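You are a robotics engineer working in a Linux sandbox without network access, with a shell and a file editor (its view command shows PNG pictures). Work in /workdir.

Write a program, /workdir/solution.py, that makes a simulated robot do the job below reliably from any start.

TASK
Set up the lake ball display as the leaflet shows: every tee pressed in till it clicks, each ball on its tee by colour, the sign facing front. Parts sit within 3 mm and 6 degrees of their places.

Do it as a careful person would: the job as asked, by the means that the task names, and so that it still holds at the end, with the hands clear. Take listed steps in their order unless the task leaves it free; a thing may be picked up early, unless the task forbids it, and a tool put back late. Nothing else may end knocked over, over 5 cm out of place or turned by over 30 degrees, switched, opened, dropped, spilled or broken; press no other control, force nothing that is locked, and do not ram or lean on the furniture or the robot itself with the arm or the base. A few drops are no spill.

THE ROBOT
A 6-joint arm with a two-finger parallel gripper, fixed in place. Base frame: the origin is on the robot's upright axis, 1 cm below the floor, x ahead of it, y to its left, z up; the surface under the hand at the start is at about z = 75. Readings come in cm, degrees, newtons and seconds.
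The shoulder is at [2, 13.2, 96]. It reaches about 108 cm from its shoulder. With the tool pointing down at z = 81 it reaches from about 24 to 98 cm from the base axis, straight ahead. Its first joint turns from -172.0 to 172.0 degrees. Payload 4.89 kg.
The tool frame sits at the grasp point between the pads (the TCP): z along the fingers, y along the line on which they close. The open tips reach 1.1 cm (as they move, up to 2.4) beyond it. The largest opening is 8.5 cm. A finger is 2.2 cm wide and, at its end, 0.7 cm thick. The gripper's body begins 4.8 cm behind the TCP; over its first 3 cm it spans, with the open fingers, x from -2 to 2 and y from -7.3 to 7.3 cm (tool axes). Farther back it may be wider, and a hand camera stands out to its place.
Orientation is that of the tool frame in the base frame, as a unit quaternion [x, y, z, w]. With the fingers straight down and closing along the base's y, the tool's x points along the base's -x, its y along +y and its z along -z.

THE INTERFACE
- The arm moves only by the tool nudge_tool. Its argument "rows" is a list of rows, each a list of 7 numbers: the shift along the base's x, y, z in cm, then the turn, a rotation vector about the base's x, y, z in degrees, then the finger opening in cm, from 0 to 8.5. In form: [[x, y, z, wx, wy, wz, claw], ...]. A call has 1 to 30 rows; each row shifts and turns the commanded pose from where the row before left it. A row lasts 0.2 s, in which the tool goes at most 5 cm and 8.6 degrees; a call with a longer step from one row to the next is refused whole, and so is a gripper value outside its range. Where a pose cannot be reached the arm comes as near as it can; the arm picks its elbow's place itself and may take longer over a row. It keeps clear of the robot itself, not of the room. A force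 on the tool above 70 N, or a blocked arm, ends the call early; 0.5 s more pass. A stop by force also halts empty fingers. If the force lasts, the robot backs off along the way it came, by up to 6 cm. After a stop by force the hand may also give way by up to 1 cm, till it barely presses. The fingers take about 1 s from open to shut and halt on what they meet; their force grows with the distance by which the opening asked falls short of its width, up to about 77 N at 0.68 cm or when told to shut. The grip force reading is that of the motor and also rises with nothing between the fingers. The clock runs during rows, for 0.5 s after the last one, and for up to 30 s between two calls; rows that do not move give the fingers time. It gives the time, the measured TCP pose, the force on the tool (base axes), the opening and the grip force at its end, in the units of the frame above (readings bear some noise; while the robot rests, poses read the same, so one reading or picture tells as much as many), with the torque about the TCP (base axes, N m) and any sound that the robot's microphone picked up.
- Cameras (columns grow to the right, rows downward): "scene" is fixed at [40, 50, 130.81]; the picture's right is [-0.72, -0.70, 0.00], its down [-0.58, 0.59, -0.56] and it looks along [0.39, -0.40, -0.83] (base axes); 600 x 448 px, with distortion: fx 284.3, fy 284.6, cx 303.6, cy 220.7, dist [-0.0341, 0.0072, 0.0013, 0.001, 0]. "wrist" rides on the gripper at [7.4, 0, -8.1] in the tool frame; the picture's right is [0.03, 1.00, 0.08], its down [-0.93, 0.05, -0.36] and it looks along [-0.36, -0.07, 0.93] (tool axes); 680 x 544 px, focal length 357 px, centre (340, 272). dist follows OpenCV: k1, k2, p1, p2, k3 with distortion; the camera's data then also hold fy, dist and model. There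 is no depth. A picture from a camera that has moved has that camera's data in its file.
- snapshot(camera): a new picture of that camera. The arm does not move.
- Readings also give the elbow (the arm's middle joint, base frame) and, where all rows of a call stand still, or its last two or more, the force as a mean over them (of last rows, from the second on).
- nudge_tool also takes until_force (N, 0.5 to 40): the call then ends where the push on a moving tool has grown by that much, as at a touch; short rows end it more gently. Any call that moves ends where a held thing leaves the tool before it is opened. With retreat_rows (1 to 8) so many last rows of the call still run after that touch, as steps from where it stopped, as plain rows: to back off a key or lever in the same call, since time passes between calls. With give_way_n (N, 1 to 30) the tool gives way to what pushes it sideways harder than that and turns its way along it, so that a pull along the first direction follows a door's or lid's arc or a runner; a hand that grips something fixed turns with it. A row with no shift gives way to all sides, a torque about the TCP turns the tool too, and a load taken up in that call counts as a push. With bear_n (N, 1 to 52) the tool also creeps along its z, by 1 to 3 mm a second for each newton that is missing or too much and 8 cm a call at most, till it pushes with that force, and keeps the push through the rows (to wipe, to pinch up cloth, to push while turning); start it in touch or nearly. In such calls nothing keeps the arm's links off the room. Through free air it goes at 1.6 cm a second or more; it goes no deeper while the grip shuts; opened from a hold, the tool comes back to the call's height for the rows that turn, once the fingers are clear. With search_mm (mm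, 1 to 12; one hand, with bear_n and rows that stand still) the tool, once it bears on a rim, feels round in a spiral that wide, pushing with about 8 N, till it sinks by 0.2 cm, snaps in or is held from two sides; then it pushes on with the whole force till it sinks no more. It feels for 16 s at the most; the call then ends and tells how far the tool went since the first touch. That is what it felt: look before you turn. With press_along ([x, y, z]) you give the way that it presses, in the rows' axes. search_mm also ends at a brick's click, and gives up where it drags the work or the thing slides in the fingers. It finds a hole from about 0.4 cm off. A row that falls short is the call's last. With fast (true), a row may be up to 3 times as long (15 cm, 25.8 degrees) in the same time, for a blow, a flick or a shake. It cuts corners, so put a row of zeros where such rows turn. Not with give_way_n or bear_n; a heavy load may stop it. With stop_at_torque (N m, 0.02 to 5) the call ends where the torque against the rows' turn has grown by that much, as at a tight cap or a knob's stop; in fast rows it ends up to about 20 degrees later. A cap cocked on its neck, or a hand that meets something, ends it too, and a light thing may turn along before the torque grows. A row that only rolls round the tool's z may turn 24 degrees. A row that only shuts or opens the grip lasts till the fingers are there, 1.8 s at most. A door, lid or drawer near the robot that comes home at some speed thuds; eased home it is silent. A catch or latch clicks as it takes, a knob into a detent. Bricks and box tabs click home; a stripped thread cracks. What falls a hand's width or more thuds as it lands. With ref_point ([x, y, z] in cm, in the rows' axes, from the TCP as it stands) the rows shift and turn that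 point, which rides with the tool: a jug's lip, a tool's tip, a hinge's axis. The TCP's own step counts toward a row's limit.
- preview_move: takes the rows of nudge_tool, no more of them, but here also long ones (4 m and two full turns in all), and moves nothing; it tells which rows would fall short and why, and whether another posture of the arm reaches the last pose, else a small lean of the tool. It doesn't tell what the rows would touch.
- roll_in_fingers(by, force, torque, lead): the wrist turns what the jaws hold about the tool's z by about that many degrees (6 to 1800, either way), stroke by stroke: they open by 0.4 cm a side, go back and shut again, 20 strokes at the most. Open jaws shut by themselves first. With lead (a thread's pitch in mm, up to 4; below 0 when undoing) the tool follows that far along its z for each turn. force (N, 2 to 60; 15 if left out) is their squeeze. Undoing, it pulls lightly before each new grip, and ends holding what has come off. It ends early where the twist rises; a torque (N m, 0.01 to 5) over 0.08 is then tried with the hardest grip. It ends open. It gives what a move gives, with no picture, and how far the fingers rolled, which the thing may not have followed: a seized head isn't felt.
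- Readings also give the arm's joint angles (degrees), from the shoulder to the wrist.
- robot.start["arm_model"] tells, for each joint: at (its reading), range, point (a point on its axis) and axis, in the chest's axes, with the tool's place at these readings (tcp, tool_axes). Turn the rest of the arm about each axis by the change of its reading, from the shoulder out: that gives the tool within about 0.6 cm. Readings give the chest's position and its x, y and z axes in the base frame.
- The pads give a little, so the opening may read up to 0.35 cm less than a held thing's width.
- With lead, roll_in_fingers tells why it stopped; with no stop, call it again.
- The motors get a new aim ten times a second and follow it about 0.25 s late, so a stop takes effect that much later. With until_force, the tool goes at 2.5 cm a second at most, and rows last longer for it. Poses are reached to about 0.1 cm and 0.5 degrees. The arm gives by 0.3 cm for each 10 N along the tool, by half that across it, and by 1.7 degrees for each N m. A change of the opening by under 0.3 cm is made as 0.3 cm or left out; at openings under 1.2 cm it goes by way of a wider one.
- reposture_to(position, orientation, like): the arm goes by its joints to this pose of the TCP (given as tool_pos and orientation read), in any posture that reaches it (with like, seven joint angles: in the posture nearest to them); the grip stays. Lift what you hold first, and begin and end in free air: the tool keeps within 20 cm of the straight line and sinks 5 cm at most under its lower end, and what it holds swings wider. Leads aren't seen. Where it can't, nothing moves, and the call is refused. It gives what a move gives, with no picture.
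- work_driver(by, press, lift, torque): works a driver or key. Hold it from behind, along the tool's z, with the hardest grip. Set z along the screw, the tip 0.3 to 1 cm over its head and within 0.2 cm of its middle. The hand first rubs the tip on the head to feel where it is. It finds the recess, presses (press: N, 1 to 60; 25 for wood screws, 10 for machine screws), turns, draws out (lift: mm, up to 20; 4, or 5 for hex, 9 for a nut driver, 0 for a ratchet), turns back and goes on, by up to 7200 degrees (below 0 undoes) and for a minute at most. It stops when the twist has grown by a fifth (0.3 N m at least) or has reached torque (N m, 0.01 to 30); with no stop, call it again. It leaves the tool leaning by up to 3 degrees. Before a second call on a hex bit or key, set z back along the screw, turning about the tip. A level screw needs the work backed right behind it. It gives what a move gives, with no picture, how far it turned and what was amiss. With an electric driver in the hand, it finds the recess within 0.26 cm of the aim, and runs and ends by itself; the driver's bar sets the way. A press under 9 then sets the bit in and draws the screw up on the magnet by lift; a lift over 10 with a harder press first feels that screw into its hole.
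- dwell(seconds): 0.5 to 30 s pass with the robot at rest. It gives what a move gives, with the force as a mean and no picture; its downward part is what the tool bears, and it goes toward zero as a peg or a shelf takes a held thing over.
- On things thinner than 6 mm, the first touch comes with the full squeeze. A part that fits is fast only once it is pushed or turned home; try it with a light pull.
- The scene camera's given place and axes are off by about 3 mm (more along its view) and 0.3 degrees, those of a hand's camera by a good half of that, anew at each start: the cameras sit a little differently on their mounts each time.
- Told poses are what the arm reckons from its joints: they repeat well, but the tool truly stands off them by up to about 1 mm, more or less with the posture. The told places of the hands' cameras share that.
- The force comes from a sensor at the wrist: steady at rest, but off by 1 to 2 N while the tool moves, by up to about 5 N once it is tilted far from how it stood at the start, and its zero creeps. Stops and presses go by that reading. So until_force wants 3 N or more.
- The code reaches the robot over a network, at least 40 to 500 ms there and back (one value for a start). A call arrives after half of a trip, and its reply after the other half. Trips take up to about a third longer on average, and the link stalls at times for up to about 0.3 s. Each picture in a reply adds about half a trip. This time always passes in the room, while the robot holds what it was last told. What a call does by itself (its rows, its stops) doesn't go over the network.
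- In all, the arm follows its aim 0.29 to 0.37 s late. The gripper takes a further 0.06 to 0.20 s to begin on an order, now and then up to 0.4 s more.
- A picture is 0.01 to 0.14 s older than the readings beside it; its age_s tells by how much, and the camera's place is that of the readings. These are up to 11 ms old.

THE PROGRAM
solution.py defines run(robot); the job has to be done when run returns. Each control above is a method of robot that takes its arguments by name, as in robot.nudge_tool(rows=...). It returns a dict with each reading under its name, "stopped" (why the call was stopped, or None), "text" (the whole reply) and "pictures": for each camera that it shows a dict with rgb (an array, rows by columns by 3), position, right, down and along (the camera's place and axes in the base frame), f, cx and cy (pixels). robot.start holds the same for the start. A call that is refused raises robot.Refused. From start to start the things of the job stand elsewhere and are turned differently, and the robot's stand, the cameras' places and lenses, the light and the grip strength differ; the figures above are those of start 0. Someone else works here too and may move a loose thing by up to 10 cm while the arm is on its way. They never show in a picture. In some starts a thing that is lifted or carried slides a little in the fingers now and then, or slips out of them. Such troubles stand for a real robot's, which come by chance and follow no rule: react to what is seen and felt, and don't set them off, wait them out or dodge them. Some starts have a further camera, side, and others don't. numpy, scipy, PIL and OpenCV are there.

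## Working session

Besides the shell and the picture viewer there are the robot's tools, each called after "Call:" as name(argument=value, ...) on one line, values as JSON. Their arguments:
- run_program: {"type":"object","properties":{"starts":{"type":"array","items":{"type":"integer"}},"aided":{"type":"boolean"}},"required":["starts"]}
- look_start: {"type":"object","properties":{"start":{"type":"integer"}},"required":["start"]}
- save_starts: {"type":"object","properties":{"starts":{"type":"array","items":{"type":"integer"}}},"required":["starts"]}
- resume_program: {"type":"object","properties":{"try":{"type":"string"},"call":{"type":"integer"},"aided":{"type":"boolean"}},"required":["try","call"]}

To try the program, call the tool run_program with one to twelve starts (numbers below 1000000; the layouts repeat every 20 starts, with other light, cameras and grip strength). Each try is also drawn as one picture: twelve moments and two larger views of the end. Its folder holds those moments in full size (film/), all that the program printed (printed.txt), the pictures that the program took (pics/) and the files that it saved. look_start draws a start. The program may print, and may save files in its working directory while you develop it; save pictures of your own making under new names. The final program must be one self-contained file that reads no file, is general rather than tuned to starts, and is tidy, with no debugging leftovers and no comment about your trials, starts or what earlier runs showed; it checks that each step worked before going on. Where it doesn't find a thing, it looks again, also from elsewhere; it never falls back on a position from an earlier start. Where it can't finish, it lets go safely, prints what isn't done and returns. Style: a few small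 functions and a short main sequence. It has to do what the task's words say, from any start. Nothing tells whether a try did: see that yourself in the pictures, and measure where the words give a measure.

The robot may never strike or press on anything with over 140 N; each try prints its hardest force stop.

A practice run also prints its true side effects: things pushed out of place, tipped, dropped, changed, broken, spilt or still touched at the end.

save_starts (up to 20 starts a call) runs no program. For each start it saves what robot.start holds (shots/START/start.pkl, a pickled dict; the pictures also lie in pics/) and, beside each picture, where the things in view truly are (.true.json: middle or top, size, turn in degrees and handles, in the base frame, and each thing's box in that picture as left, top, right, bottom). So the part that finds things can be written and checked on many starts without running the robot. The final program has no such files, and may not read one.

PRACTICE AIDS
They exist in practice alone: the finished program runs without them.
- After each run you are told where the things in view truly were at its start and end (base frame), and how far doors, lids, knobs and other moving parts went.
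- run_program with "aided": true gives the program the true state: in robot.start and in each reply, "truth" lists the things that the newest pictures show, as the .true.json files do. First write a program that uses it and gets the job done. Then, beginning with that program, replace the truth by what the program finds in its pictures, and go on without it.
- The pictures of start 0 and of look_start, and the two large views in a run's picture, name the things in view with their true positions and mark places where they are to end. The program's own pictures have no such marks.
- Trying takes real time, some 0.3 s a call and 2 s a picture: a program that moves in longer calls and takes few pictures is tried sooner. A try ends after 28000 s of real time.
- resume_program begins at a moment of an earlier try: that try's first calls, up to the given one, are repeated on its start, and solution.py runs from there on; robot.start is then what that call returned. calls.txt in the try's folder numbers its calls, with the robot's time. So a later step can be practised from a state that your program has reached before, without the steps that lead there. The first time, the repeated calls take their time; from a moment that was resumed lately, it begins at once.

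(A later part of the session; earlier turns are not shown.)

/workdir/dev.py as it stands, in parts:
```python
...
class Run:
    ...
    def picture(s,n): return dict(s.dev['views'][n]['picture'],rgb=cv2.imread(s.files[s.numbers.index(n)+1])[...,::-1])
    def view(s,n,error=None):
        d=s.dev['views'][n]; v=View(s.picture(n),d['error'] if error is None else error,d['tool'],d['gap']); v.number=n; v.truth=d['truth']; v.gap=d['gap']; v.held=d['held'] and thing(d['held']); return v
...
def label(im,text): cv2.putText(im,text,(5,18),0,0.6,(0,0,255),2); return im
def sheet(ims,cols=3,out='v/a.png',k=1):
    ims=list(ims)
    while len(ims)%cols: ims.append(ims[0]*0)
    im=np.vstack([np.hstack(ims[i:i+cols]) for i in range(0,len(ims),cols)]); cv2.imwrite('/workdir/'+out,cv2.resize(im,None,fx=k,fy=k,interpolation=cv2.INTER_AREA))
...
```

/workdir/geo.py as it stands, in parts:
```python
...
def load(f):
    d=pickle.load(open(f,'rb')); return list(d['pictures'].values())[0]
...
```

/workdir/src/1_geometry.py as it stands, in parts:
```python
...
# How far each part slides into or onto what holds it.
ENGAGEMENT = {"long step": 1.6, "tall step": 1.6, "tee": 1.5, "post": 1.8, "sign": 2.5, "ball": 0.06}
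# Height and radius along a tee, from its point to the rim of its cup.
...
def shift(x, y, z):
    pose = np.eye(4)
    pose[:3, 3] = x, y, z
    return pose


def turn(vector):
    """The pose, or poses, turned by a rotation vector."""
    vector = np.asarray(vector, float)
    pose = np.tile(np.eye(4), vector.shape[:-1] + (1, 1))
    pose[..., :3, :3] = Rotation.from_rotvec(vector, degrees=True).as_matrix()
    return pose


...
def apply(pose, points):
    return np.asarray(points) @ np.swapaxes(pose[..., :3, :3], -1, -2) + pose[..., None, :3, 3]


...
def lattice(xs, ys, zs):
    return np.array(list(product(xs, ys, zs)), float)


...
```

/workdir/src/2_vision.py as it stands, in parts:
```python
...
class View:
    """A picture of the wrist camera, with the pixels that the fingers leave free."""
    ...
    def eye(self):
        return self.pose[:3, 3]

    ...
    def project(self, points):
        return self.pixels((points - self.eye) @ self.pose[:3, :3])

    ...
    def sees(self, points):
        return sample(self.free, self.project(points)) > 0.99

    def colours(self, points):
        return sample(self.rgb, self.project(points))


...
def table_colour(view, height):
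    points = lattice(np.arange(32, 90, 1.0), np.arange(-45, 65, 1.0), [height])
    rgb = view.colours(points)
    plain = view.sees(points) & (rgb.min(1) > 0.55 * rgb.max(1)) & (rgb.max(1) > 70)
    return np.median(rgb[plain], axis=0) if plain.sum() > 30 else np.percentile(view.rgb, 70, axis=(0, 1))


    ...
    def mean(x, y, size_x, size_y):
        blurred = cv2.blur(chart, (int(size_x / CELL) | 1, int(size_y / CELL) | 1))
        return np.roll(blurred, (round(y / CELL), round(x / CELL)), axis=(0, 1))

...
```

Call:
run_program(starts=[0], aided=true)

```text
start 0: the program ran to its end; ended at 477 s after 245 calls; force stops 0; side effects: none; picture: runs/010_start0/film.png
truly, at the start (base frame, cm): display base middle [69.7, 15.9, 76.8], turned -115.0 degrees; long step middle [76.9, -13.7, 76.0], turned -141.0 degrees; tall step middle [64.7, -4.4, 77.1], turned 168.0 degrees; sample ball middle [70.6, 51.1, 77.7], turned -64.0 degrees; sample ball middle [79.4, 48.1, 77.7], turned -39.0 degrees; sample ball middle [76.4, 39.3, 77.7], turned -14.0 degrees; sample ball middle [73.5, 45.2, 77.7], turned 11.0 degrees; sample ball middle [82.3, 42.2, 77.7], turned 36.0 degrees; sample ball middle [76.5, 54.0, 77.7], turned 61.0 degrees; sign post middle [55.6, -20.7, 75.7], turned -126.0 degrees; sign post middle [74.8, -32.6, 75.7], turned -63.0 degrees; price sign middle [47.9, -3.4, 76.5], turned 59.0 degrees; castle tee middle [56.2, 51.5, 77.3], turned -63.0 degrees; castle tee middle [55.9, 47.6, 77.3], turned -95.0 degrees; castle tee middle [55.6, 43.6, 77.3], turned 147.0 degrees; castle tee middle [60.4, 51.2, 77.3], turned 4.0 degrees
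truly, at the end (base frame, cm): display base middle [69.8, 15.9, 76.8], turned -115.0 degrees; long step middle [68.3, 16.7, 78.3], turned -115.0 degrees; tall step middle [73.2, 14.3, 79.4], turned -115.0 degrees; sample ball middle [70.6, 51.1, 77.7], turned -64.0 degrees; sample ball middle [79.4, 48.1, 77.7], turned -39.0 degrees; sample ball middle [76.4, 39.3, 77.7], turned -14.0 degrees; sample ball middle [73.5, 45.2, 77.7], turned 11.0 degrees; sample ball middle [82.3, 42.2, 77.7], turned 36.0 degrees; sample ball middle [76.5, 54.0, 77.7], turned 61.0 degrees; sign post middle [73.7, 5.1, 83.0], turned 65.0 degrees; sign post middle [80.6, 19.7, 83.0], turned 65.0 degrees; price sign middle [77.2, 12.6, 90.7], turned -115.0 degrees; castle tee middle [66.6, 13.2, 79.8], turned -134.0 degrees; castle tee middle [66.6, 25.8, 77.7], turned -180.0 degrees; castle tee middle [63.3, 18.9, 77.7], turned 125.0 degrees; castle tee middle [73.2, 14.3, 81.9], turned -22.0 degrees
    0.    2.19] [ 0.  0. -1.] [59.68 43.29 79.44 -0.24 89.55 27.52]
[134] relook 0.94 [ 0.03 -0.04 -0.  ] 0.0
[136] gap 1.2 1.23 [-0.7, 1.4, 1.2]
[139] in hand 0.79 [ 0.03 -0.03  0.06] [ 0.02 -0.04 -0.  ]
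[139] base 1.0 [-0.   -0.02 -0.  ] -0.09
[141] touch [ 0.02 -0.02  0.05] [0.0, -0.3, 1.1]
[143] pressed False [ 0.03 -0.03 -0.11] [0.5, -1.5, 5.8]
[146] check ('tee', 5) 1.0 [ 0.03 -0.03  0.03]
[150] examined post 1 [ 74.83 -32.6   75.65] [0.0]
[150] grip post 3.11 [0.   1.95 0.95] [-0.   -0.71 -0.71] [ 73.98 -33.03  77.6  -13.77  46.72 109.67]
[153] relook 1.0 [-0.09 -0.03  0.  ] 0.05
[155] gap 1.51 1.52 [1.0, 0.9, 1.5]
[158] in hand 0.78 [ 0.02  0.   -0.01] [-0.14  0.09  0.18]
[158] base 0.98 [ 0.09 -0.   -0.01] 0.1
[160] touch [-0.   -0.02  0.29] [-1.5, -0.3, 2.2]
[162] pressed False [-0.02 -0.03  0.27] [-1.5, -1.4, 8.4]
[165] check ('post', 0) 0.76 [-0.16  0.08  0.14]
[169] examined post 1 [ 55.61 -20.6   75.75] [0.0]
[169] grip post 4.42 [0.   2.17 0.67] [-0.   -0.87 -0.5 ] [ 55.07 -20.21  77.91 -30.    89.58  -0.72]
[172] relook 0.92 [-0.02 -0.03  0.  ] 0.01
[174] gap 1.51 1.52 [-1.4, -1.5, 1.0]
[178] in hand 0.8 [-0.01  0.01  0.07] [-0.23  0.03 -0.12]
[178] base 0.68 [ 0.01 -0.03  0.  ] 0.1
[180] touch [-0.02  0.03  0.2 ] [-1.4, -1.8, 1.6]
[182] pressed False [0.01 0.04 0.17] [-1.7, -2.6, 7.5]
[185] check ('post', 1) 0.94 [ 0.37 -0.11  0.11]
[189] examined sign 1 [47.84 -3.37 76.51] [0.0]
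[189] grip sign 3.96 [ 3.   -1.06  0.  ] [ 0.  1. -0.] [ 49.4   -0.81  77.57  -0.    90.   -77.64]
[192] relook 0.99 [-0.04 -0.04 -0.01] 0.02
[194] gap 5.32 5.31 [0.1, 0.4, 0.6]
[198] in hand 0.86 [-0.2  -0.08  0.12] [ 0.22  0.18 -0.07]
[198] base 0.0 [0. 0. 0.] 0.0
[200] touch [0.03 0.   0.18] [-3.4, -3.3, 2.2]
[202] pressed False [0.03 0.08 0.16] [-3.6, -3.2, 5.0]
[205] check ('sign', 0) 0.9 [ 0.23 -0.06  0.2 ]
[219] stock [0, 0, 0, 0, 0, 3, 0, 0]
[232] stock [0, 0, 0, 0, 1, 3, 0, 0]
[245] stock [0, 0, 0, 0, 2, 3, 0, 0]
Traceback (most recent call last):
  File "solution.py", line 1239, in run
    _run(Logged(robot))
    ~~~~^^^^^^^^^^^^^^^
  File "solution.py", line 1179, in run
    fit(arm, bench, (kind, index), colours[index] if kind == "ball" else None)
    ~~~^^^^^^^^^^^^^^^^^^^^^^^^^^^^^^^^^^^^^^^^^^^^^^^^^^^^^^^^^^^^^^^^^^^^^^^
  File "solution.py", line 1165, in fit
    part = locate(arm, bench, place[0], colour)
  File "solution.py", line 1013, in locate
    raise Setback("it is not to be seen")
<run_path>.Setback: it is not to be seen

[245] cpu 34.46
```

```bash
cd /workdir && head -32 runs/010_start0/printed.txt | cut -c1-170; awk '$1>=25 && $1<=36 || $1>=56 && $1<=66 || $1>=159&&$1<=164' runs/010_start0/moves.txt | cut -c1-330; grep -c click runs/010_start0/moves.txt; ls runs/010_start0/pics | wc -l
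```

```text
[22] base [69.65 15.95 76.06] -115.35 size 24.63 table 74.97
[22] stock [1, 1, 1, 0, 2, 3, 2, 6]
[22] grip long step 2.3 [-0.    0.    1.57] [ 0.  0. -1.] [ 76.84 -13.66  77.39  -0.    90.   119.8 ]
[25] relook 0.92 [-0.02 -0.02  0.03] 0.02
[27] gap 4.93 4.93 [-0.7, 0.1, 1.0]
[30] in hand 0.78 [-0.01 -0.   -0.02] [-0.15 -0.65  0.11]
[30] base 0.96 [ 0.01 -0.01  0.  ] 0.02
[32] touch [ 0.03 -0.01 -0.  ] [-0.1, 0.1, 0.1]
[34] pressed False [ 0.04 -0.04 -0.13] [1.5, 0.8, 3.2]
[37] check ('long step', 0) 0.77 [ 0.02 -0.05 -0.07]
[37] grip tall step 1.51 [-0.    0.    2.61] [ 0.  0. -1.] [64.74 -4.34 79.52  0.   90.   -5.82]
[40] relook 1.0 [-0.01 -0.06 -0.01] 0.0
[42] gap 4.93 4.93 [-0.3, 0.7, 0.7]
[45] in hand 0.76 [-0.04  0.02  0.03] [-0.25 -0.67 -0.12]
[45] base 1.0 [ 0.06 -0.04  0.03] -0.1
[47] touch [ 0.02  0.03 -0.03] [-0.1, 0.1, 1.8]
[49] pressed False [ 0.06  0.   -0.13] [1.0, 0.2, 12.0]
[52] check ('tall step', 0) 0.87 [ 0.04 -0.01 -0.05]
[56] examined tee 6 [60.34 51.24 77.26] [1.0, 1.0, 1.0, 1.0, 1.0, 1.0]
[56] grip tee 1.67 [ 0.   -0.    2.19] [-0.  0. -1.] [60.34 51.21 79.45 -0.56 89.38 32.76]
[59] relook 0.96 [-0.01 -0.01 -0.  ] 0.0
[61] gap 1.2 1.23 [-0.1, 0.7, 0.8]
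[64] in hand 0.82 [ 0.   -0.05  0.08] [ 0.03 -0.05 -0.  ]
[64] base 0.98 [-0.    0.01 -0.04] -0.02
[66] touch [-0.03 -0.    0.06] [0.1, 0.5, 1.0]
[68] pressed False [ 0.06 -0.   -0.07] [-2.5, -1.2, 12.9]
[71] check ('tee', 0) 1.0 [0.04 0.01 0.04]
[71] grip tee 1.81 [-0.   -0.    2.19] [ 0.  0. -1.] [62.05 46.1  79.46 -0.09 89.92 -1.23]
[74] relook 0.98 [ 0.02 -0.02 -0.  ] 0.0
[76] gap 1.2 1.23 [0.0, -0.2, 0.9]
[79] in hand 0.78 [ 0.08 -0.01  0.06] [ 0.01 -0.06 -0.  ]
[79] base 1.0 [-0.    0.01  0.02] 0.02
26 t 53.9 n 13 [-0.06 -0.02 -4.88] claw 6.43 {'until_force': 6} -> [76.78, -13.67, 77.49] F [-0.9, 1.2, 0.9] M [-0.18, -0.14, 0.02] gap 6.44 0.0
27 t 56.3 n 2 [0. 0. 0.] claw 4.13  -> [76.77, -13.65, 77.5] F [-0.7, 0.1, 1.0] M [-0.06, -0.08, 0.01] gap 4.93 74.0
28 t 58.2 n 6 [0. 0. 5.] claw 4.13  -> [76.79, -13.66, 82.41] F [-0.6, -0.2, -1.3] M [0.02, -0.08, -0.01] gap 4.93 73.9
29 t 61.2 n 11 [-8.69 30.32  0.53] claw 4.13  -> [68.1, 16.67, 83.02] F [0.4, 0.9, -0.6] M [-0.15, 0.03, 0.02] gap 4.93 73.9
31 t 62.7 n 3 [ 0.01 -0.03 -1.19] claw 4.13 {'until_force': 6} -> [68.12, 16.64, 81.84] F [-0.4, 0.8, -0.2] M [-0.14, -0.06, 0.02] gap 4.93 74.1
32 t 67.5 n 20 [-0.01  0.   -2.33] claw 4.13 {'until_force': 4} -> [68.14, 16.63, 79.81] F [-0.1, 0.1, 0.1] M [-0.09, 0.01, 0.0] gap 4.93 73.9 stopped in row 20: the force on the tool changed by as much as was asked; the commanded pose now lies on the row's line, as far along as the tool got
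33 t 69.8 n 8 [0. 0. 0.] claw 4.13 {'bear_n': 35, 'press_along': [0, 0, -1]} -> [68.27, 16.59, 79.69] F [-7.0, 0.7, 37.9] M [-0.32, 1.12, -0.03] gap 4.93 74.4
34 t 70.7 n 1 [0.   0.   1.33] claw 4.13  -> [68.15, 16.6, 79.68] F [1.5, 0.8, 3.2] M [-0.46, -0.06, 0.01] gap 4.93 74.0
35 t 72.7 n 2 [0. 0. 0.] claw 6.43  -> [68.15, 16.6, 79.68] F [-1.2, 1.0, -0.1] M [-0.15, -0.18, 0.0] gap 6.41 0.2
36 t 74.2 n 4 [ 0.02 -0.08  6.  ] claw 6.43  -> [68.13, 16.59, 85.53] F [0.3, 0.1, 0.7] M [-0.02, 0.04, 0.0] gap 6.41 0.0
57 t 113.2 n 5 [ 3.85 -0.8  -4.52] claw 6.43  -> [60.26, 51.16, 84.46] F [-0.9, -0.3, 0.9] M [0.04, -0.11, 0.01] gap 6.44 0.0
58 t 115.0 n 2 [0. 0. 0.] claw 2.73  -> [60.26, 51.16, 84.46] F [-0.7, -0.5, 1.0] M [0.06, -0.09, 0.0] gap 2.77 0.1
60 t 118.4 n 13 [ 0.07  0.04 -5.01] claw 2.73 {'until_force': 6} -> [60.36, 51.26, 79.43] F [-0.2, 0.7, 0.9] M [-0.1, -0.04, 0.02] gap 2.77 0.1
61 t 120.3 n 2 [0. 0. 0.] claw 0.43  -> [60.36, 51.26, 79.44] F [-0.1, 0.7, 0.8] M [-0.11, -0.03, 0.02] gap 1.2 76.1
62 t 122.2 n 6 [0. 0. 5.] claw 0.43  -> [60.32, 51.23, 84.45] F [-0.1, 0.2, 0.0] M [-0.03, 0.0, 0.0] gap 1.2 76.8
63 t 125.7 n 13 [ 12.85 -36.96   2.6 ] claw 0.43  -> [73.24, 14.26, 87.0] F [-0.6, -0.1, 0.3] M [0.01, -0.09, 0.01] gap 1.2 76.7
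65 t 127.2 n 3 [-0.05  0.05 -0.99] claw 0.43 {'until_force': 6} -> [73.14, 14.31, 86.04] F [0.3, -0.6, 0.3] M [0.07, 0.02, 0.01] gap 1.2 76.5
66 t 131.5 n 19 [ 0.05  0.   -2.26] claw 0.43 {'until_force': 4} -> [73.16, 14.31, 84.14] F [0.1, 0.5, 1.0] M [-0.07, 0.0, 0.02] gap 1.2 77.2 stopped in row 19: the force on the tool changed by as much as was asked; the commanded pose now lies on the row's line, as far along as the tool got
159 t 304.5 n 3 [ 0.14  0.03 -1.09] claw 0.72 {'until_force': 6} -> [78.96, 20.51, 85.93] F [-2.4, -1.2, 1.7] M [0.11, -0.05, 0.2] gap 1.51 54.2
160 t 309.1 n 21 [-0.09  0.   -2.51] claw 0.72 {'until_force': 4} -> [78.87, 20.49, 84.01] F [-1.5, -0.3, 2.2] M [0.04, -0.07, 0.13] gap 1.51 53.8 stopped in row 20: the force on the tool changed by as much as was asked; the commanded pose now lies on the row's line, as far along as the tool got
161 t 311.4 n 8 [0. 0. 0.] claw 0.72 {'bear_n': 25, 'press_along': [0, 0, -1]} -> [78.79, 20.55, 83.99] F [-4.1, -2.4, 23.8] M [-0.21, -0.14, 0.16] gap 1.51 54.3
162 t 312.4 n 1 [0.   0.   0.81] claw 0.72  -> [78.85, 20.48, 83.99] F [-1.5, -1.4, 8.4] M [0.03, -0.15, 0.18] gap 1.51 54.2
163 t 314.3 n 2 [0. 0. 0.] claw 3.02  -> [78.83, 20.49, 83.99] F [-1.6, -1.1, 1.0] M [0.07, -0.06, 0.15] gap 2.97 0.0
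164 t 316.0 n 5 [-3.88  1.86  4.18] claw 3.02  -> [74.95, 22.38, 87.74] F [-1.5, -0.9, 1.1] M [0.04, -0.04, 0.11] gap 2.97 0.1
0
142
```

View /workdir/runs/010_start0/film.png

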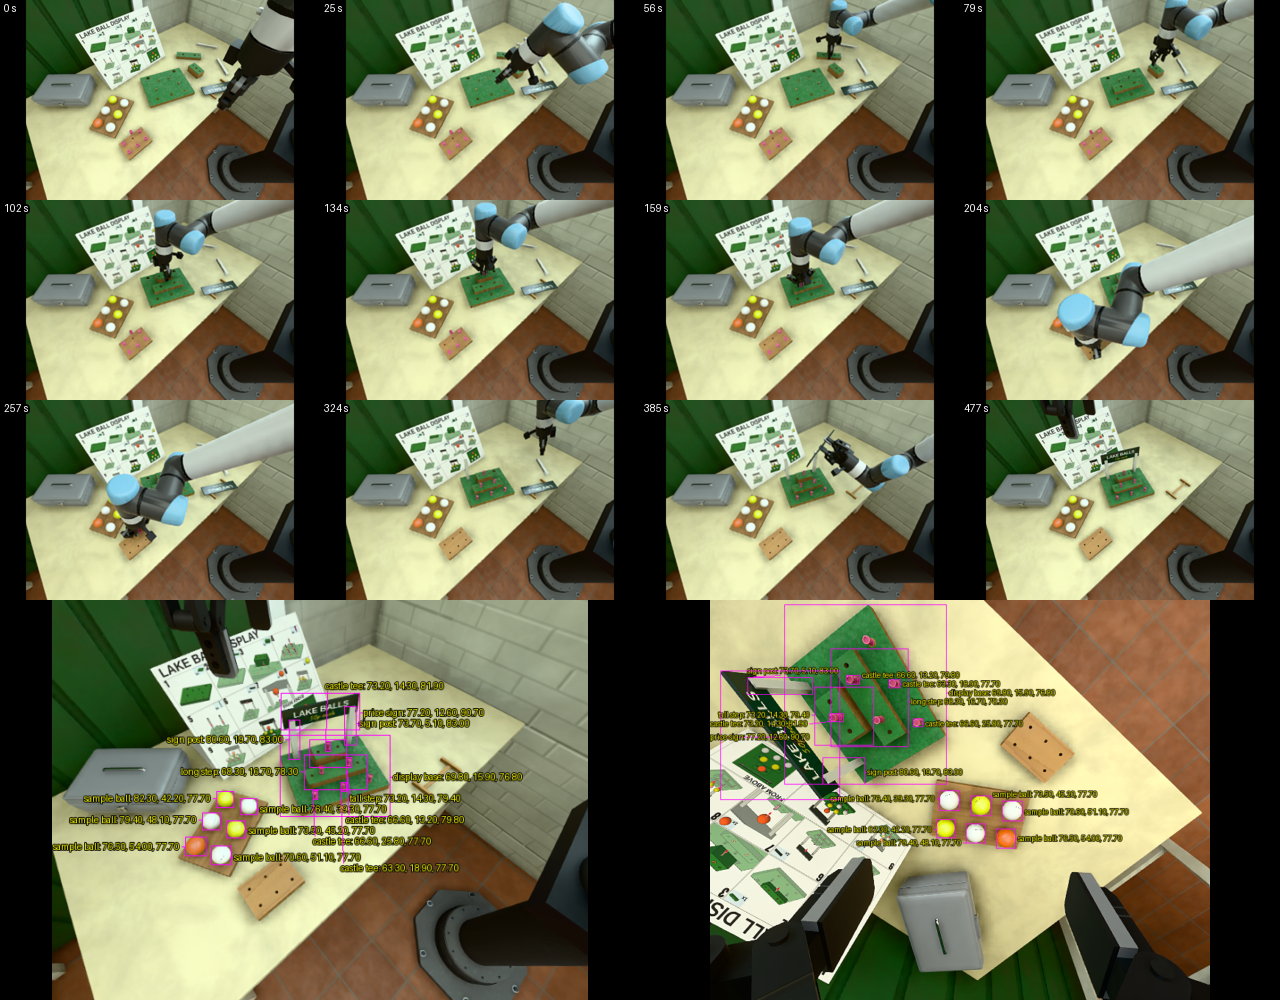

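```bash
cd /workdir && grep -A1 "bear_n': 52" runs/010_start0/moves.txt | cut -c1-230; grep -E "pressed|touch|check" runs/010_start0/printed.txt | sed -n 7,24p;  python dev.py 010_start0 30 64 71 158 178 198
```

```text
67 t 133.8 n 8 [0. 0. 0.] claw 0.43 {'bear_n': 52, 'press_along': [0, 0, -1]} -> [73.25, 14.29, 84.01] F [-12.4, -1.6, 52.8] M [-0.11, 0.27, 0.01] gap 1.2 76.7 heard: snap
68 t 134.7 n 1 [0.   0.   1.88] claw 0.43  -> [73.25, 14.31, 84.01] F [-2.5, -1.2, 12.9] M [0.0, -0.09, 0.01] gap 1.2 76.7
--
82 t 161.0 n 8 [0. 0. 0.] claw 0.43 {'bear_n': 52, 'press_along': [0, 0, -1]} -> [69.91, 20.07, 81.83] F [-14.5, -1.8, 53.0] M [-0.07, 0.18, 0.01] gap 1.2 56.2 heard: snap
83 t 161.9 n 1 [0.   0.   1.89] claw 0.43  -> [69.92, 20.09, 81.84] F [-4.1, -0.7, 12.5] M [0.0, -0.18, 0.02] gap 1.2 56.3
--
97 t 189.9 n 8 [0. 0. 0.] claw 0.43 {'bear_n': 52, 'press_along': [0, 0, -1]} -> [66.71, 13.22, 81.94] F [-11.6, -1.8, 50.9] M [-0.08, 0.07, 0.01] gap 1.2 55.6 heard: snap
98 t 190.8 n 1 [0.   0.   1.81] claw 0.43  -> [66.72, 13.22, 81.95] F [-0.9, -1.4, 9.9] M [-0.09, -0.2, 0.02] gap 1.2 56.0
--
112 t 218.4 n 8 [0. 0. 0.] claw 0.43 {'bear_n': 52, 'press_along': [0, 0, -1]} -> [66.61, 25.82, 79.85] F [-12.6, -1.3, 50.8] M [-0.05, 0.07, 0.03] gap 1.2 53.4 heard: snap
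113 t 219.3 n 1 [0.   0.   1.81] claw 0.43  -> [66.62, 25.83, 79.85] F [-2.0, 1.2, 11.5] M [0.02, -0.18, 0.0] gap 1.2 53.9
--
127 t 244.7 n 8 [0. 0. 0.] claw 0.43 {'bear_n': 52, 'press_along': [0, 0, -1]} -> [63.3, 19.02, 79.87] F [-11.9, -3.6, 51.8] M [-0.05, 0.15, 0.02] gap 1.2 76.1 heard: snap
128 t 245.6 n 1 [0.   0.   1.84] claw 0.43  -> [63.32, 19.02, 79.87] F [-0.7, -1.5, 6.7] M [-0.07, -0.17, 0.0] gap 1.2 76.7
--
142 t 271.3 n 8 [0. 0. 0.] claw 0.43 {'bear_n': 52, 'press_along': [0, 0, -1]} -> [60.15, 12.09, 79.81] F [-12.0, -1.4, 51.9] M [-0.07, 0.18, 0.0] gap 1.2 76.3 heard: snap
143 t 272.2 n 1 [0.   0.   1.85] claw 0.43  -> [60.16, 12.08, 79.81] F [0.5, -1.5, 5.8] M [-0.21, -0.09, 0.01] gap 1.2 76.6
[66] touch [-0.03 -0.    0.06] [0.1, 0.5, 1.0]
[68] pressed False [ 0.06 -0.   -0.07] [-2.5, -1.2, 12.9]
[71] check ('tee', 0) 1.0 [0.04 0.01 0.04]
[81] touch [-0.04  0.04  0.07] [-0.4, 0.3, 1.5]
[83] pressed False [ 0.05  0.04 -0.09] [-4.1, -0.7, 12.5]
[86] check ('tee', 1) 0.98 [0.04 0.03 0.04]
[96] touch [-0.01  0.04  0.08] [-0.3, -0.9, 1.5]
[98] pressed False [ 0.11  0.01 -0.04] [-0.9, -1.4, 9.9]
[101] check ('tee', 2) 1.0 [-0.01 -0.01  0.03]
[111] touch [-0.02 -0.01  0.06] [0.0, -0.5, 2.0]
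[113] pressed False [ 0.04  0.05 -0.09] [-2.0, 1.2, 11.5]
[116] check ('tee', 3) 1.0 [0.01 0.02 0.03]
[126] touch [-0.01 -0.03  0.04] [0.0, -0.1, 2.6]
[128] pressed False [ 0.05 -0.02 -0.11] [-0.7, -1.5, 6.7]
[131] check ('tee', 4) 1.0 [-0.   -0.02  0.03]
[141] touch [ 0.02 -0.02  0.05] [0.0, -0.3, 1.1]
[143] pressed False [ 0.03 -0.03 -0.11] [0.5, -1.5, 5.8]
[146] check ('tee', 5) 1.0 [ 0.03 -0.03  0.03]
```

View /workdir/v/a.png

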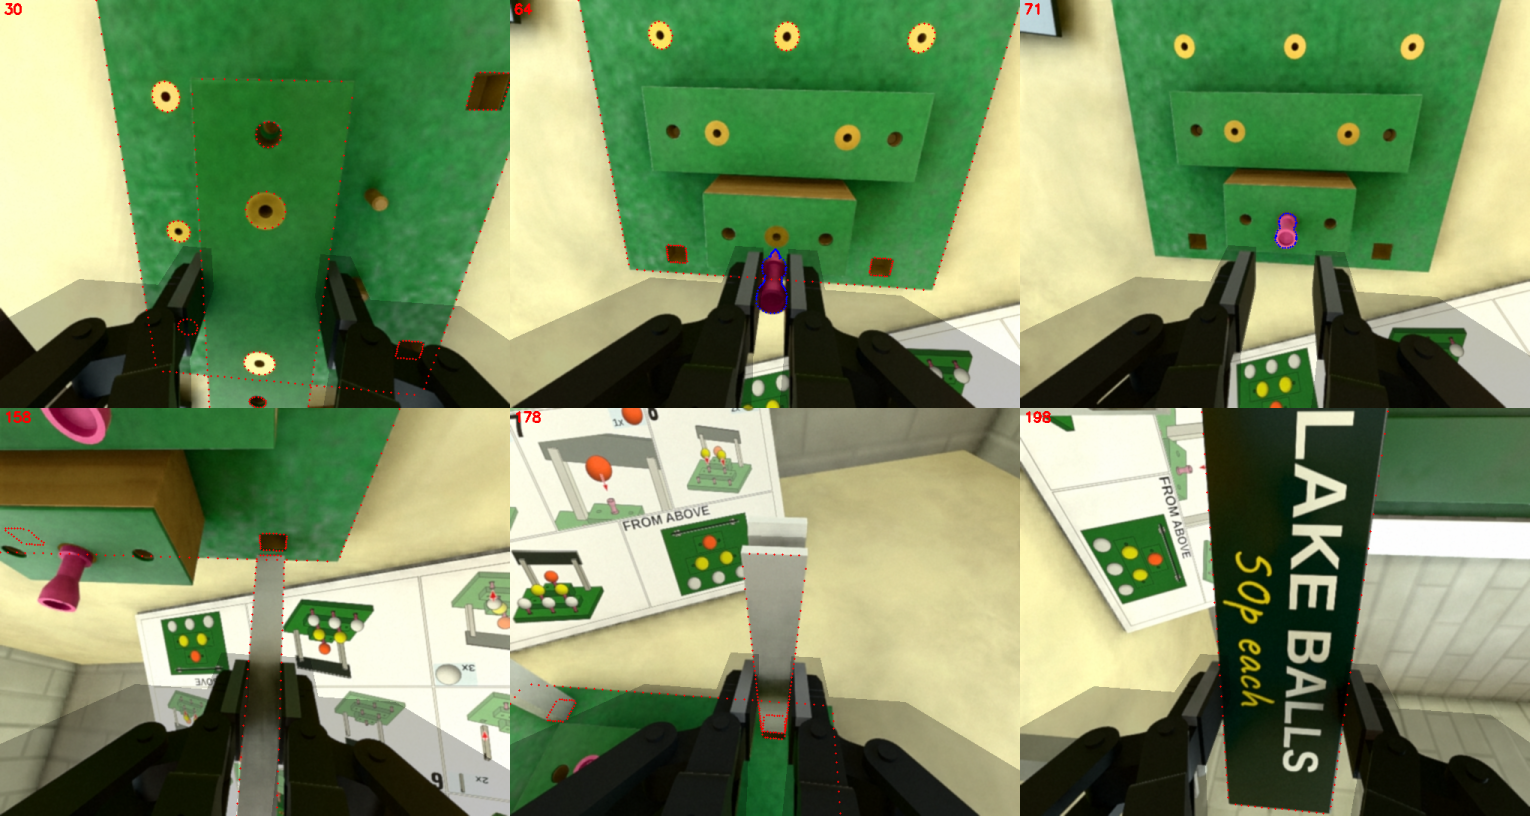

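```bash
cd /workdir && sed -i 's/"post": 1.8, "sign"/"post": 1.6, "sign"/' src/1_geometry.py && python - <<'E'
from dev import *
ims=[];rows=[]
def crop(v,P):
    u=v.project(P); r=13*v.focal[0]/norm(P-v.eye)
    M=np.array([[r/100,0,u[0]-r],[0,r/100,u[1]-r]]); return cv2.warpAffine(v.rgb,M,(200,200),flags=cv2.WARP_INVERSE_MAP|1).astype(np.uint8)[...,::-1].copy()
items=[]
for d in sorted(glob.glob('shots/*')):
    s=pickle.load(open(d+'/start.pkl','rb'))
    T=json.load(open(glob.glob(d+'/pics/*scene.true.json')[0]))['things']
    for cam in ('scene','wrist'): items.append((d[6:]+cam[0],s['pictures'][cam],T))
for R in glob.glob('runs/008*'): items.append((R[-3:],pickle.load(open(R+'/s5.pkl','rb'))['pictures']['wrist'],pickle.load(open(R+'/truth.pkl','rb'))))
r=Run('010_start0'); items.append(('r0',r.picture(r.numbers[5]),r.view(r.numbers[5]).truth))
for n,p,T in items:
    v=View(p,np.eye(4),shift(0,0,-1000),8.5); v.free[:]=1
    B=np.array([t['centre'] for t in T if 'ball' in t['name']])
    if len(B)<6 or not v.sees(B).all(): continue
    tab=table_colour(v,B[0,2]-2.7)
    cols=np.array([np.median(v.colours(b+lattice((-1,0,1),(-1,0,1),[0])),axis=0) for b in B])
    if cols.max(1).min()<90: continue
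    L=np.log(cols+8); o=(L[:,0]-L[:,1]).argmax(); y=np.argsort(L[:,2]+L[:,0]-2*L[:,1])[0]; w=L[:,2].argmax()
    D=norm(B[:,None]-B[None],axis=2); i,j=np.argwhere(abs(D-9.3)<.8)[0]
    wood=v.colours(((B[i]+B[j])/2-[0,0,0])[None])[0]
    f=lambda c:[np.log((c[0]+8)/(c[1]+8)),np.log((c[1]+8)/(c[2]+8)),np.log((c[0]+8)/(tab[0]+8))]
    rows.append([*f(cols[o]),*f(cols[y]),*f(cols[w]),*f(wood),*f(tab)[:2],tab[0]])
    ims.append(label(crop(v,B.mean(0)),n))
rows=np.array(rows); print('orange rg gb bright | yellow | white | wood | table')
print(np.percentile(rows,[0,5,25,50,75,95,100],axis=0)); print(rows[-7:])
sheet(ims[-40:],10)
E
```

```text
orange rg gb bright | yellow | white | wood | table
[[  0.35   0.13  -0.    -0.23   0.51  -0.06  -0.18  -0.11   0.     0.05   0.22  -0.45  -0.12   0.   115.08]
 [  0.42   0.16   0.03  -0.14   0.67   0.    -0.13  -0.05   0.01   0.15   0.31  -0.32  -0.09   0.05 136.76]
 [  0.49   0.34   0.14  -0.06   0.94   0.11  -0.06  -0.03   0.13   0.19   0.37  -0.18  -0.     0.11 156.  ]
 [  0.56   0.51   0.23  -0.02   1.27   0.2   -0.01   0.     0.23   0.24   0.42  -0.08   0.03   0.17 182.51]
 [  0.64   0.76   0.36   0.     1.57   0.29   0.     0.02   0.33   0.28   0.5    0.03   0.07   0.2  201.56]
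 [  0.75   1.12   0.49   0.05   2.12   0.42   0.03   0.05   0.44   0.35   0.69   0.18   0.1    0.29 227.55]
 [  0.83   1.59   0.58   0.07   2.32   0.51   0.07   0.09   0.52   0.4    0.93   0.26   0.18   0.35 254.46]]
[[  0.61   0.87   0.41  -0.15   2.19   0.27  -0.11  -0.05   0.33   0.19   0.38  -0.11  -0.04   0.09 153.76]
 [  0.36   0.43  -0.     0.     1.37   0.    -0.    -0.     0.     0.2    0.4   -0.12   0.     0.04 254.46]
 [  0.83   1.13   0.11   0.07   2.16   0.04   0.07   0.01   0.08   0.36   0.58  -0.4    0.18   0.17 216.07]
 [  0.76   1.08   0.28  -0.01   1.56   0.25   0.01  -0.03   0.26   0.28   0.55  -0.18   0.06   0.15 170.25]
 [  0.54   0.58   0.16  -0.12   1.88   0.09  -0.12   0.04   0.15   0.16   0.34  -0.04  -0.08   0.19 161.52]
 [  0.43   0.72   0.27  -0.23   1.16   0.19  -0.18  -0.04   0.18   0.05   0.39  -0.06  -0.12   0.13 153.99]
 [  0.53   0.62   0.    -0.     1.39   0.     0.     0.01   0.     0.27   0.51  -0.3    0.03   0.29 253.12]]
```

View /workdir/v/a.png

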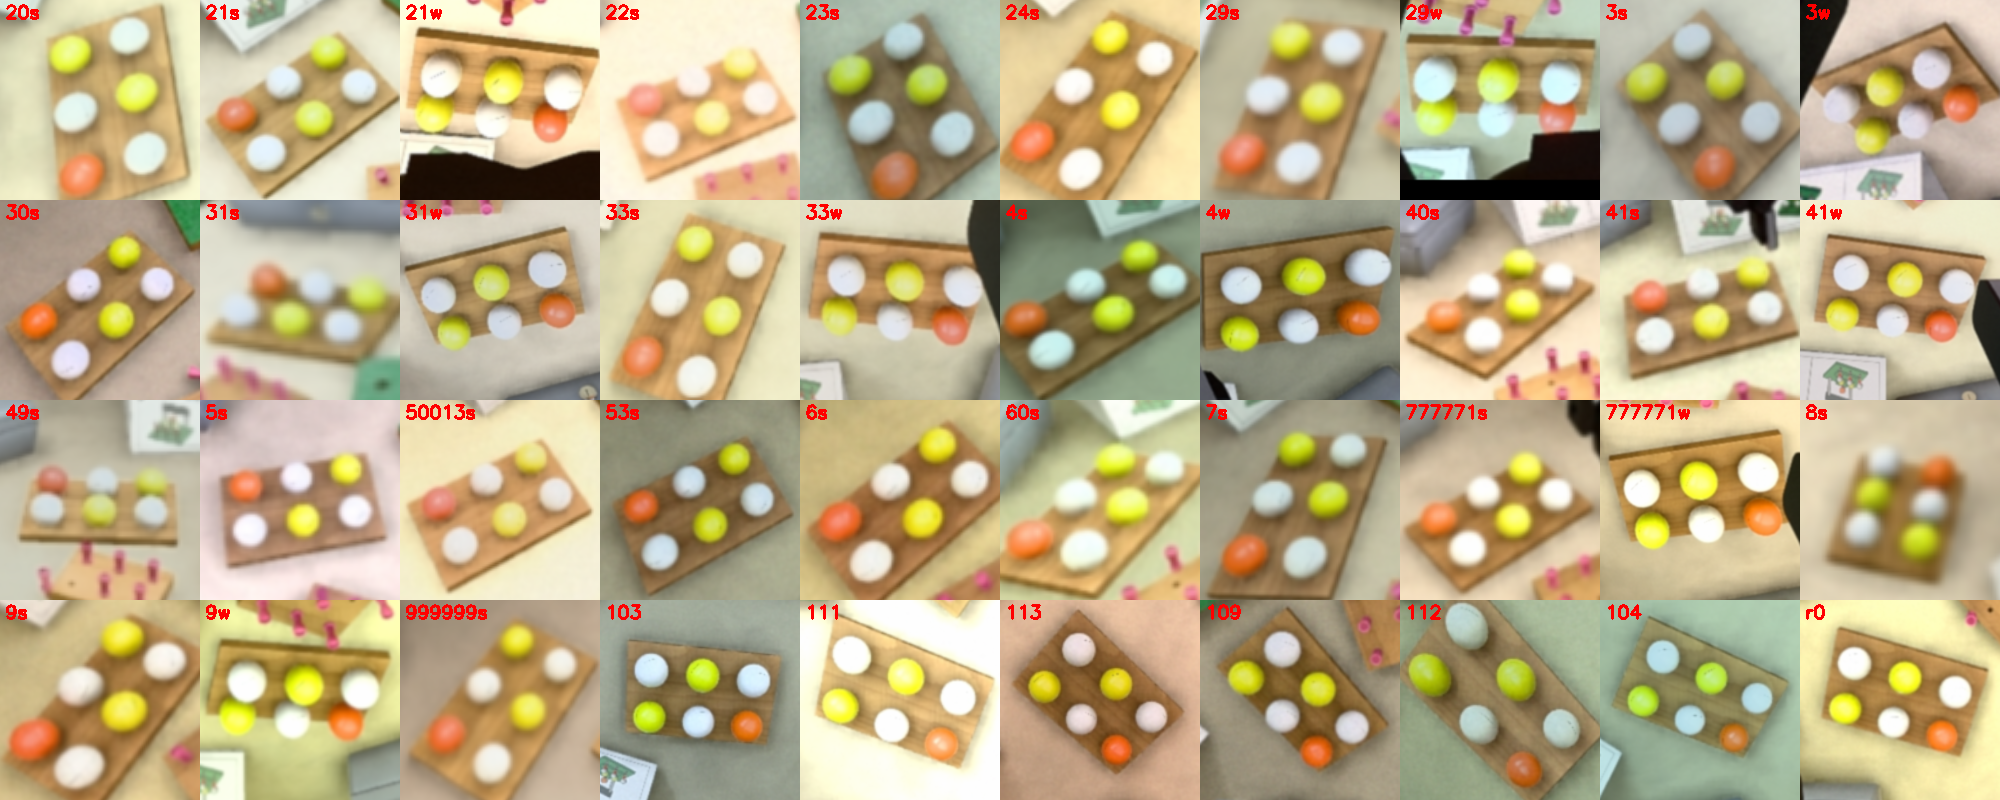

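```bash
cd /workdir && cat > items.py <<'E'
from dev import *
def items(cams=('scene','wrist')):
    for d in sorted(glob.glob('shots/*')):
        s=pickle.load(open(d+'/start.pkl','rb'))
        for cam in cams:
            T=json.load(open(glob.glob(d+'/pics/*%s.true.json'%cam)[0]))['things']
            tool=shift(*s['tool_pos'])@turn(Rotation.from_quat(s['orientation']).as_rotvec(degrees=True))
            v=View(s['pictures'][cam],np.eye(4),tool,8.5)
            if T: yield d[6:]+cam[0],v,T
E
python - <<'E'
from items import *
for cam in ('wrist','scene'):
  S={}
  for n,v,T in items([cam]):
    tab=table_colour(v,74.2); S.setdefault('table',[]).append([np.log(tab[0]/tab[1]),np.log(tab[1]/tab[2]),tab[1],0])
    for t in T:
        P=shift(*t['centre'])@turn(Z*t['yaw']); top=t['foot_top_z'][1]-t['centre'][2]
        if 'ball' in t['name']: continue
        pts={'display base':lattice((-10,-5,5,10),(-5,6),[.4]),'long step':lattice((-2,0,2),(-1,0,1),[top]),'tall step':lattice((-2,0,2),(-1.4,1.4),[top]),'castle tee':lattice([0],[0],np.linspace(0,1.7,6)),'sign post':lattice([0],[0],[0,.3,.6]),'price sign':lattice(np.linspace(-8,8,9),(-2,2),[top])}[t['name']]
        Q=apply(P,pts)
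        if not v.sees(Q).all(): continue
        c=np.log(np.median(v.colours(Q),0)+8); tl=np.log(tab+8)
        if c.max()<4.2 and t['name']!='price sign': continue
        S.setdefault(t['name'][-4:],[]).append([c[0]-c[1],c[1]-c[2],c[2]-tl[2] if 'post' in t['name'] else c[1]-tl[1],c[2]-c[0]-tl[2]+tl[0]])
  print(cam,'rg | gb | bright | cool  (min 10 50 90 max)')
  for k,a in S.items(): print(k,len(a),*np.percentile(a,[0,10,50,90,100],axis=0).T)
ims=[label(cv2.resize(v.rgb.astype(np.uint8)[...,::-1],(250,200),interpolation=cv2.INTER_AREA),n) for n,v,T in items(['wrist'])]
sheet(ims,8)
E
```

```text
Traceback (most recent call last):
  File "<stdin>", line 9, in <module>
KeyError: 'leaflet'
```

View /workdir/v/a.png

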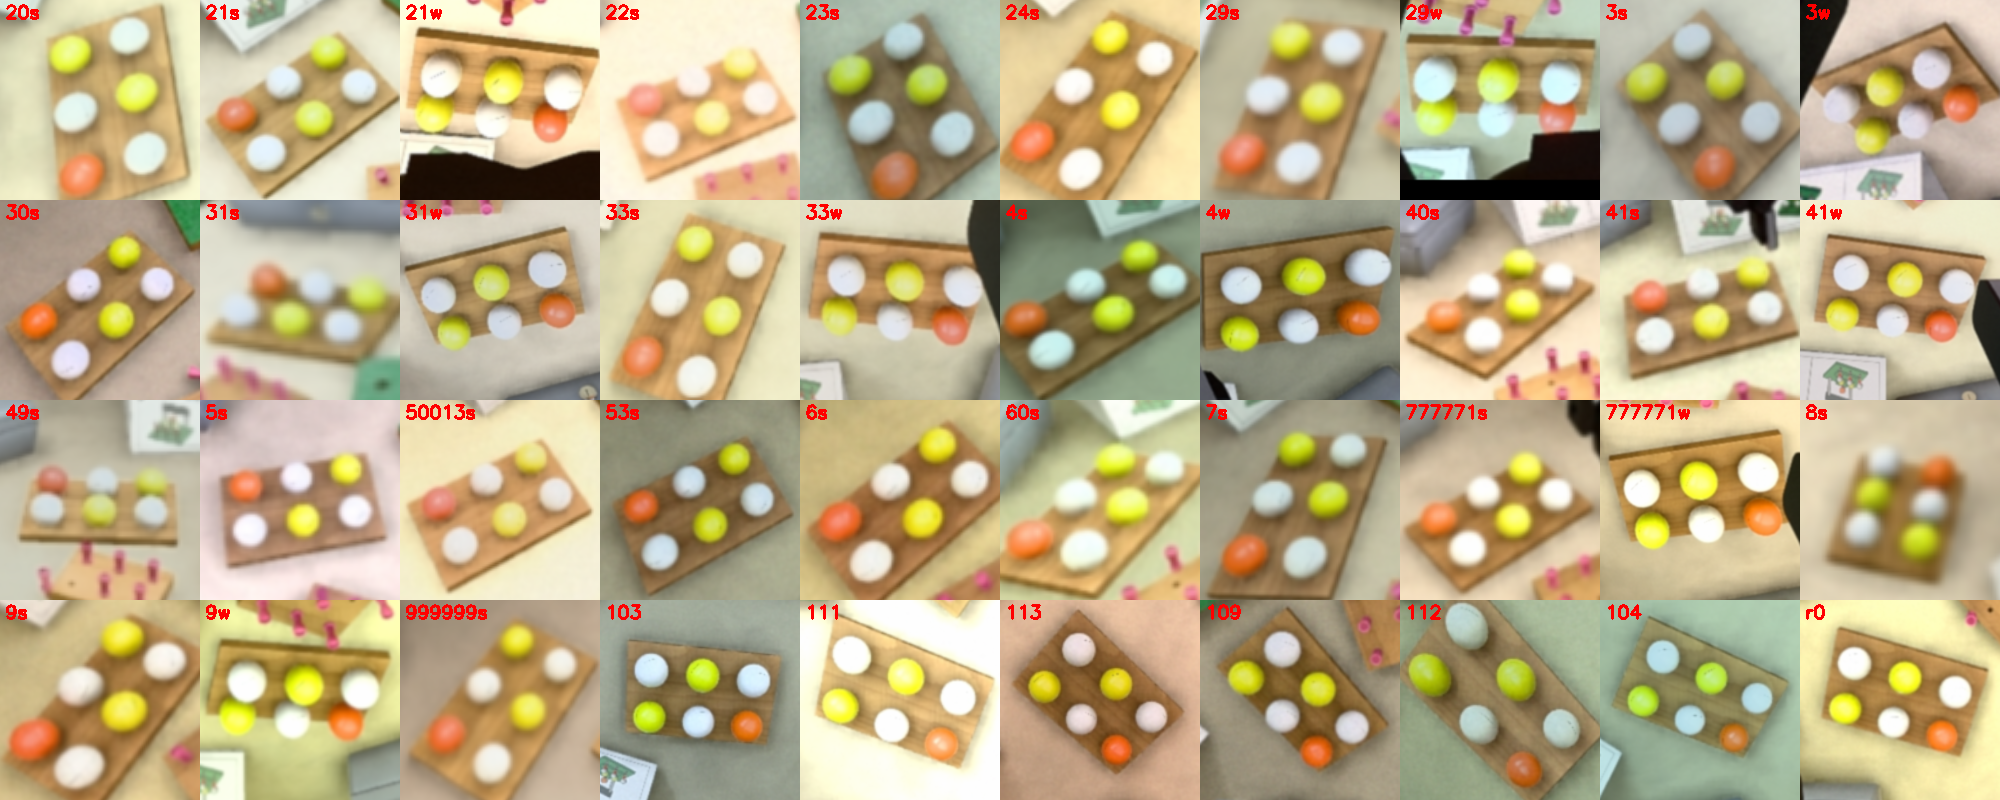

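```bash
cd /workdir && python - <<'E'
from items import *
for cam in ('wrist','scene'):
  S={}
  for n,v,T in items([cam]):
    tab=table_colour(v,74.2); S.setdefault('table',[]).append([np.log(tab[0]/tab[1]),np.log(tab[1]/tab[2]),tab[1],0])
    for t in T:
        P=shift(*t['centre'])@turn(Z*t['yaw']); top=t['foot_top_z'][1]-t['centre'][2]
        pts={'display base':lattice((-10,-5,5,10),(-5,6),[.4]),'long step':lattice((-2,0,2),(-1,0,1),[top]),'tall step':lattice((-2,0,2),(-1.4,1.4),[top]),'castle tee':lattice([0],[0],np.linspace(0,1.7,6)),'sign post':lattice([0],[0],[0,.3,.6]),'price sign':lattice(np.linspace(-8,8,9),(-2,2),[top])}.get(t['name'])
        if pts is None: continue
        Q=apply(P,pts)
        if not v.sees(Q).all(): continue
        c=np.log(np.median(v.colours(Q),0)+8); tl=np.log(tab+8)
        if c.max()<4.2 and t['name']!='price sign': continue
        S.setdefault(t['name'][-4:],[]).append([c[0]-c[1],c[1]-c[2],c[2]-tl[2] if 'post' in t['name'] else c[1]-tl[1],c[2]-c[0]-tl[2]+tl[0]])
  print(cam,'rg | gb | bright | cool  (min 10 50 90 max)')
  for k,a in S.items(): print(k,len(a),*np.percentile(a,[0,10,50,90,100],axis=0).T)
E
```

```text
wrist rg | gb | bright | cool  (min 10 50 90 max)
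table 40 [-0.09 -0.03  0.04  0.13  0.22] [0.01 0.05 0.17 0.27 0.43] [104.25 145.22 190.64 224.11 248.08] [0. 0. 0. 0. 0.]
post 25 [-0.04 -0.01  0.02  0.07  0.08] [-0.07 -0.04  0.03  0.11  0.15] [-0.48 -0.07  0.3   0.47  0.5 ] [-0.    0.12  0.22  0.29  0.32]
sign 13 [-0.68 -0.38 -0.16 -0.07 -0.04] [-0.07 -0.03  0.12  0.35  0.39] [-1.39 -1.31 -0.73 -0.4  -0.3 ] [0.06 0.1  0.39 0.56 0.64]
 tee 102 [0.15 0.53 0.73 0.9  1.04] [-0.64 -0.39 -0.28 -0.03  0.14] [-1.47 -1.03 -0.65 -0.44  0.  ] [-0.87 -0.43 -0.26 -0.11 -0.01]
base 14 [-1.14 -0.98 -0.79 -0.67 -0.64] [0.5  0.53 0.59 0.75 0.78] [-0.5  -0.36 -0.21 -0.08 -0.04] [0.21 0.25 0.42 0.55 0.63]
step 26 [-1.17 -0.99 -0.75 -0.6  -0.43] [0.33 0.42 0.57 0.72 0.94] [-0.62 -0.49 -0.31 -0.21 -0.03] [0.27 0.31 0.42 0.64 0.74]
scene rg | gb | bright | cool  (min 10 50 90 max)
table 40 [-0.13 -0.05  0.05  0.1   0.14] [0.   0.08 0.18 0.3  0.34] [105.64 130.59 172.44 193.6  206.1 ] [0. 0. 0. 0. 0.]
base 38 [-0.94 -0.85 -0.66 -0.43 -0.4 ] [0.25 0.35 0.49 0.65 0.74] [-0.38 -0.29 -0.15 -0.    0.05] [0.2  0.23 0.34 0.47 0.53]
step 79 [-1.06 -0.72 -0.51 -0.35 -0.28] [0.24 0.31 0.41 0.57 0.74] [-0.54 -0.36 -0.23 -0.09  0.09] [0.08 0.21 0.29 0.42 0.65]
post 80 [-0.14 -0.08 -0.    0.05  0.09] [-0.09 -0.01  0.06  0.15  0.24] [-0.39 -0.21  0.08  0.27  0.51] [0.02 0.08 0.14 0.2  0.27]
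 tee 156 [0.06 0.35 0.53 0.7  0.89] [-0.42 -0.31 -0.1   0.09  0.26] [-0.82 -0.62 -0.32 -0.08  0.2 ] [-0.49 -0.33 -0.2  -0.07  0.02]
sign 39 [-0.52 -0.39 -0.11 -0.    0.05] [-0.08  0.02  0.14  0.37  0.46] [-1.34 -1.21 -0.61 -0.22  0.09] [-0.29 -0.01  0.21  0.36  0.41]
```

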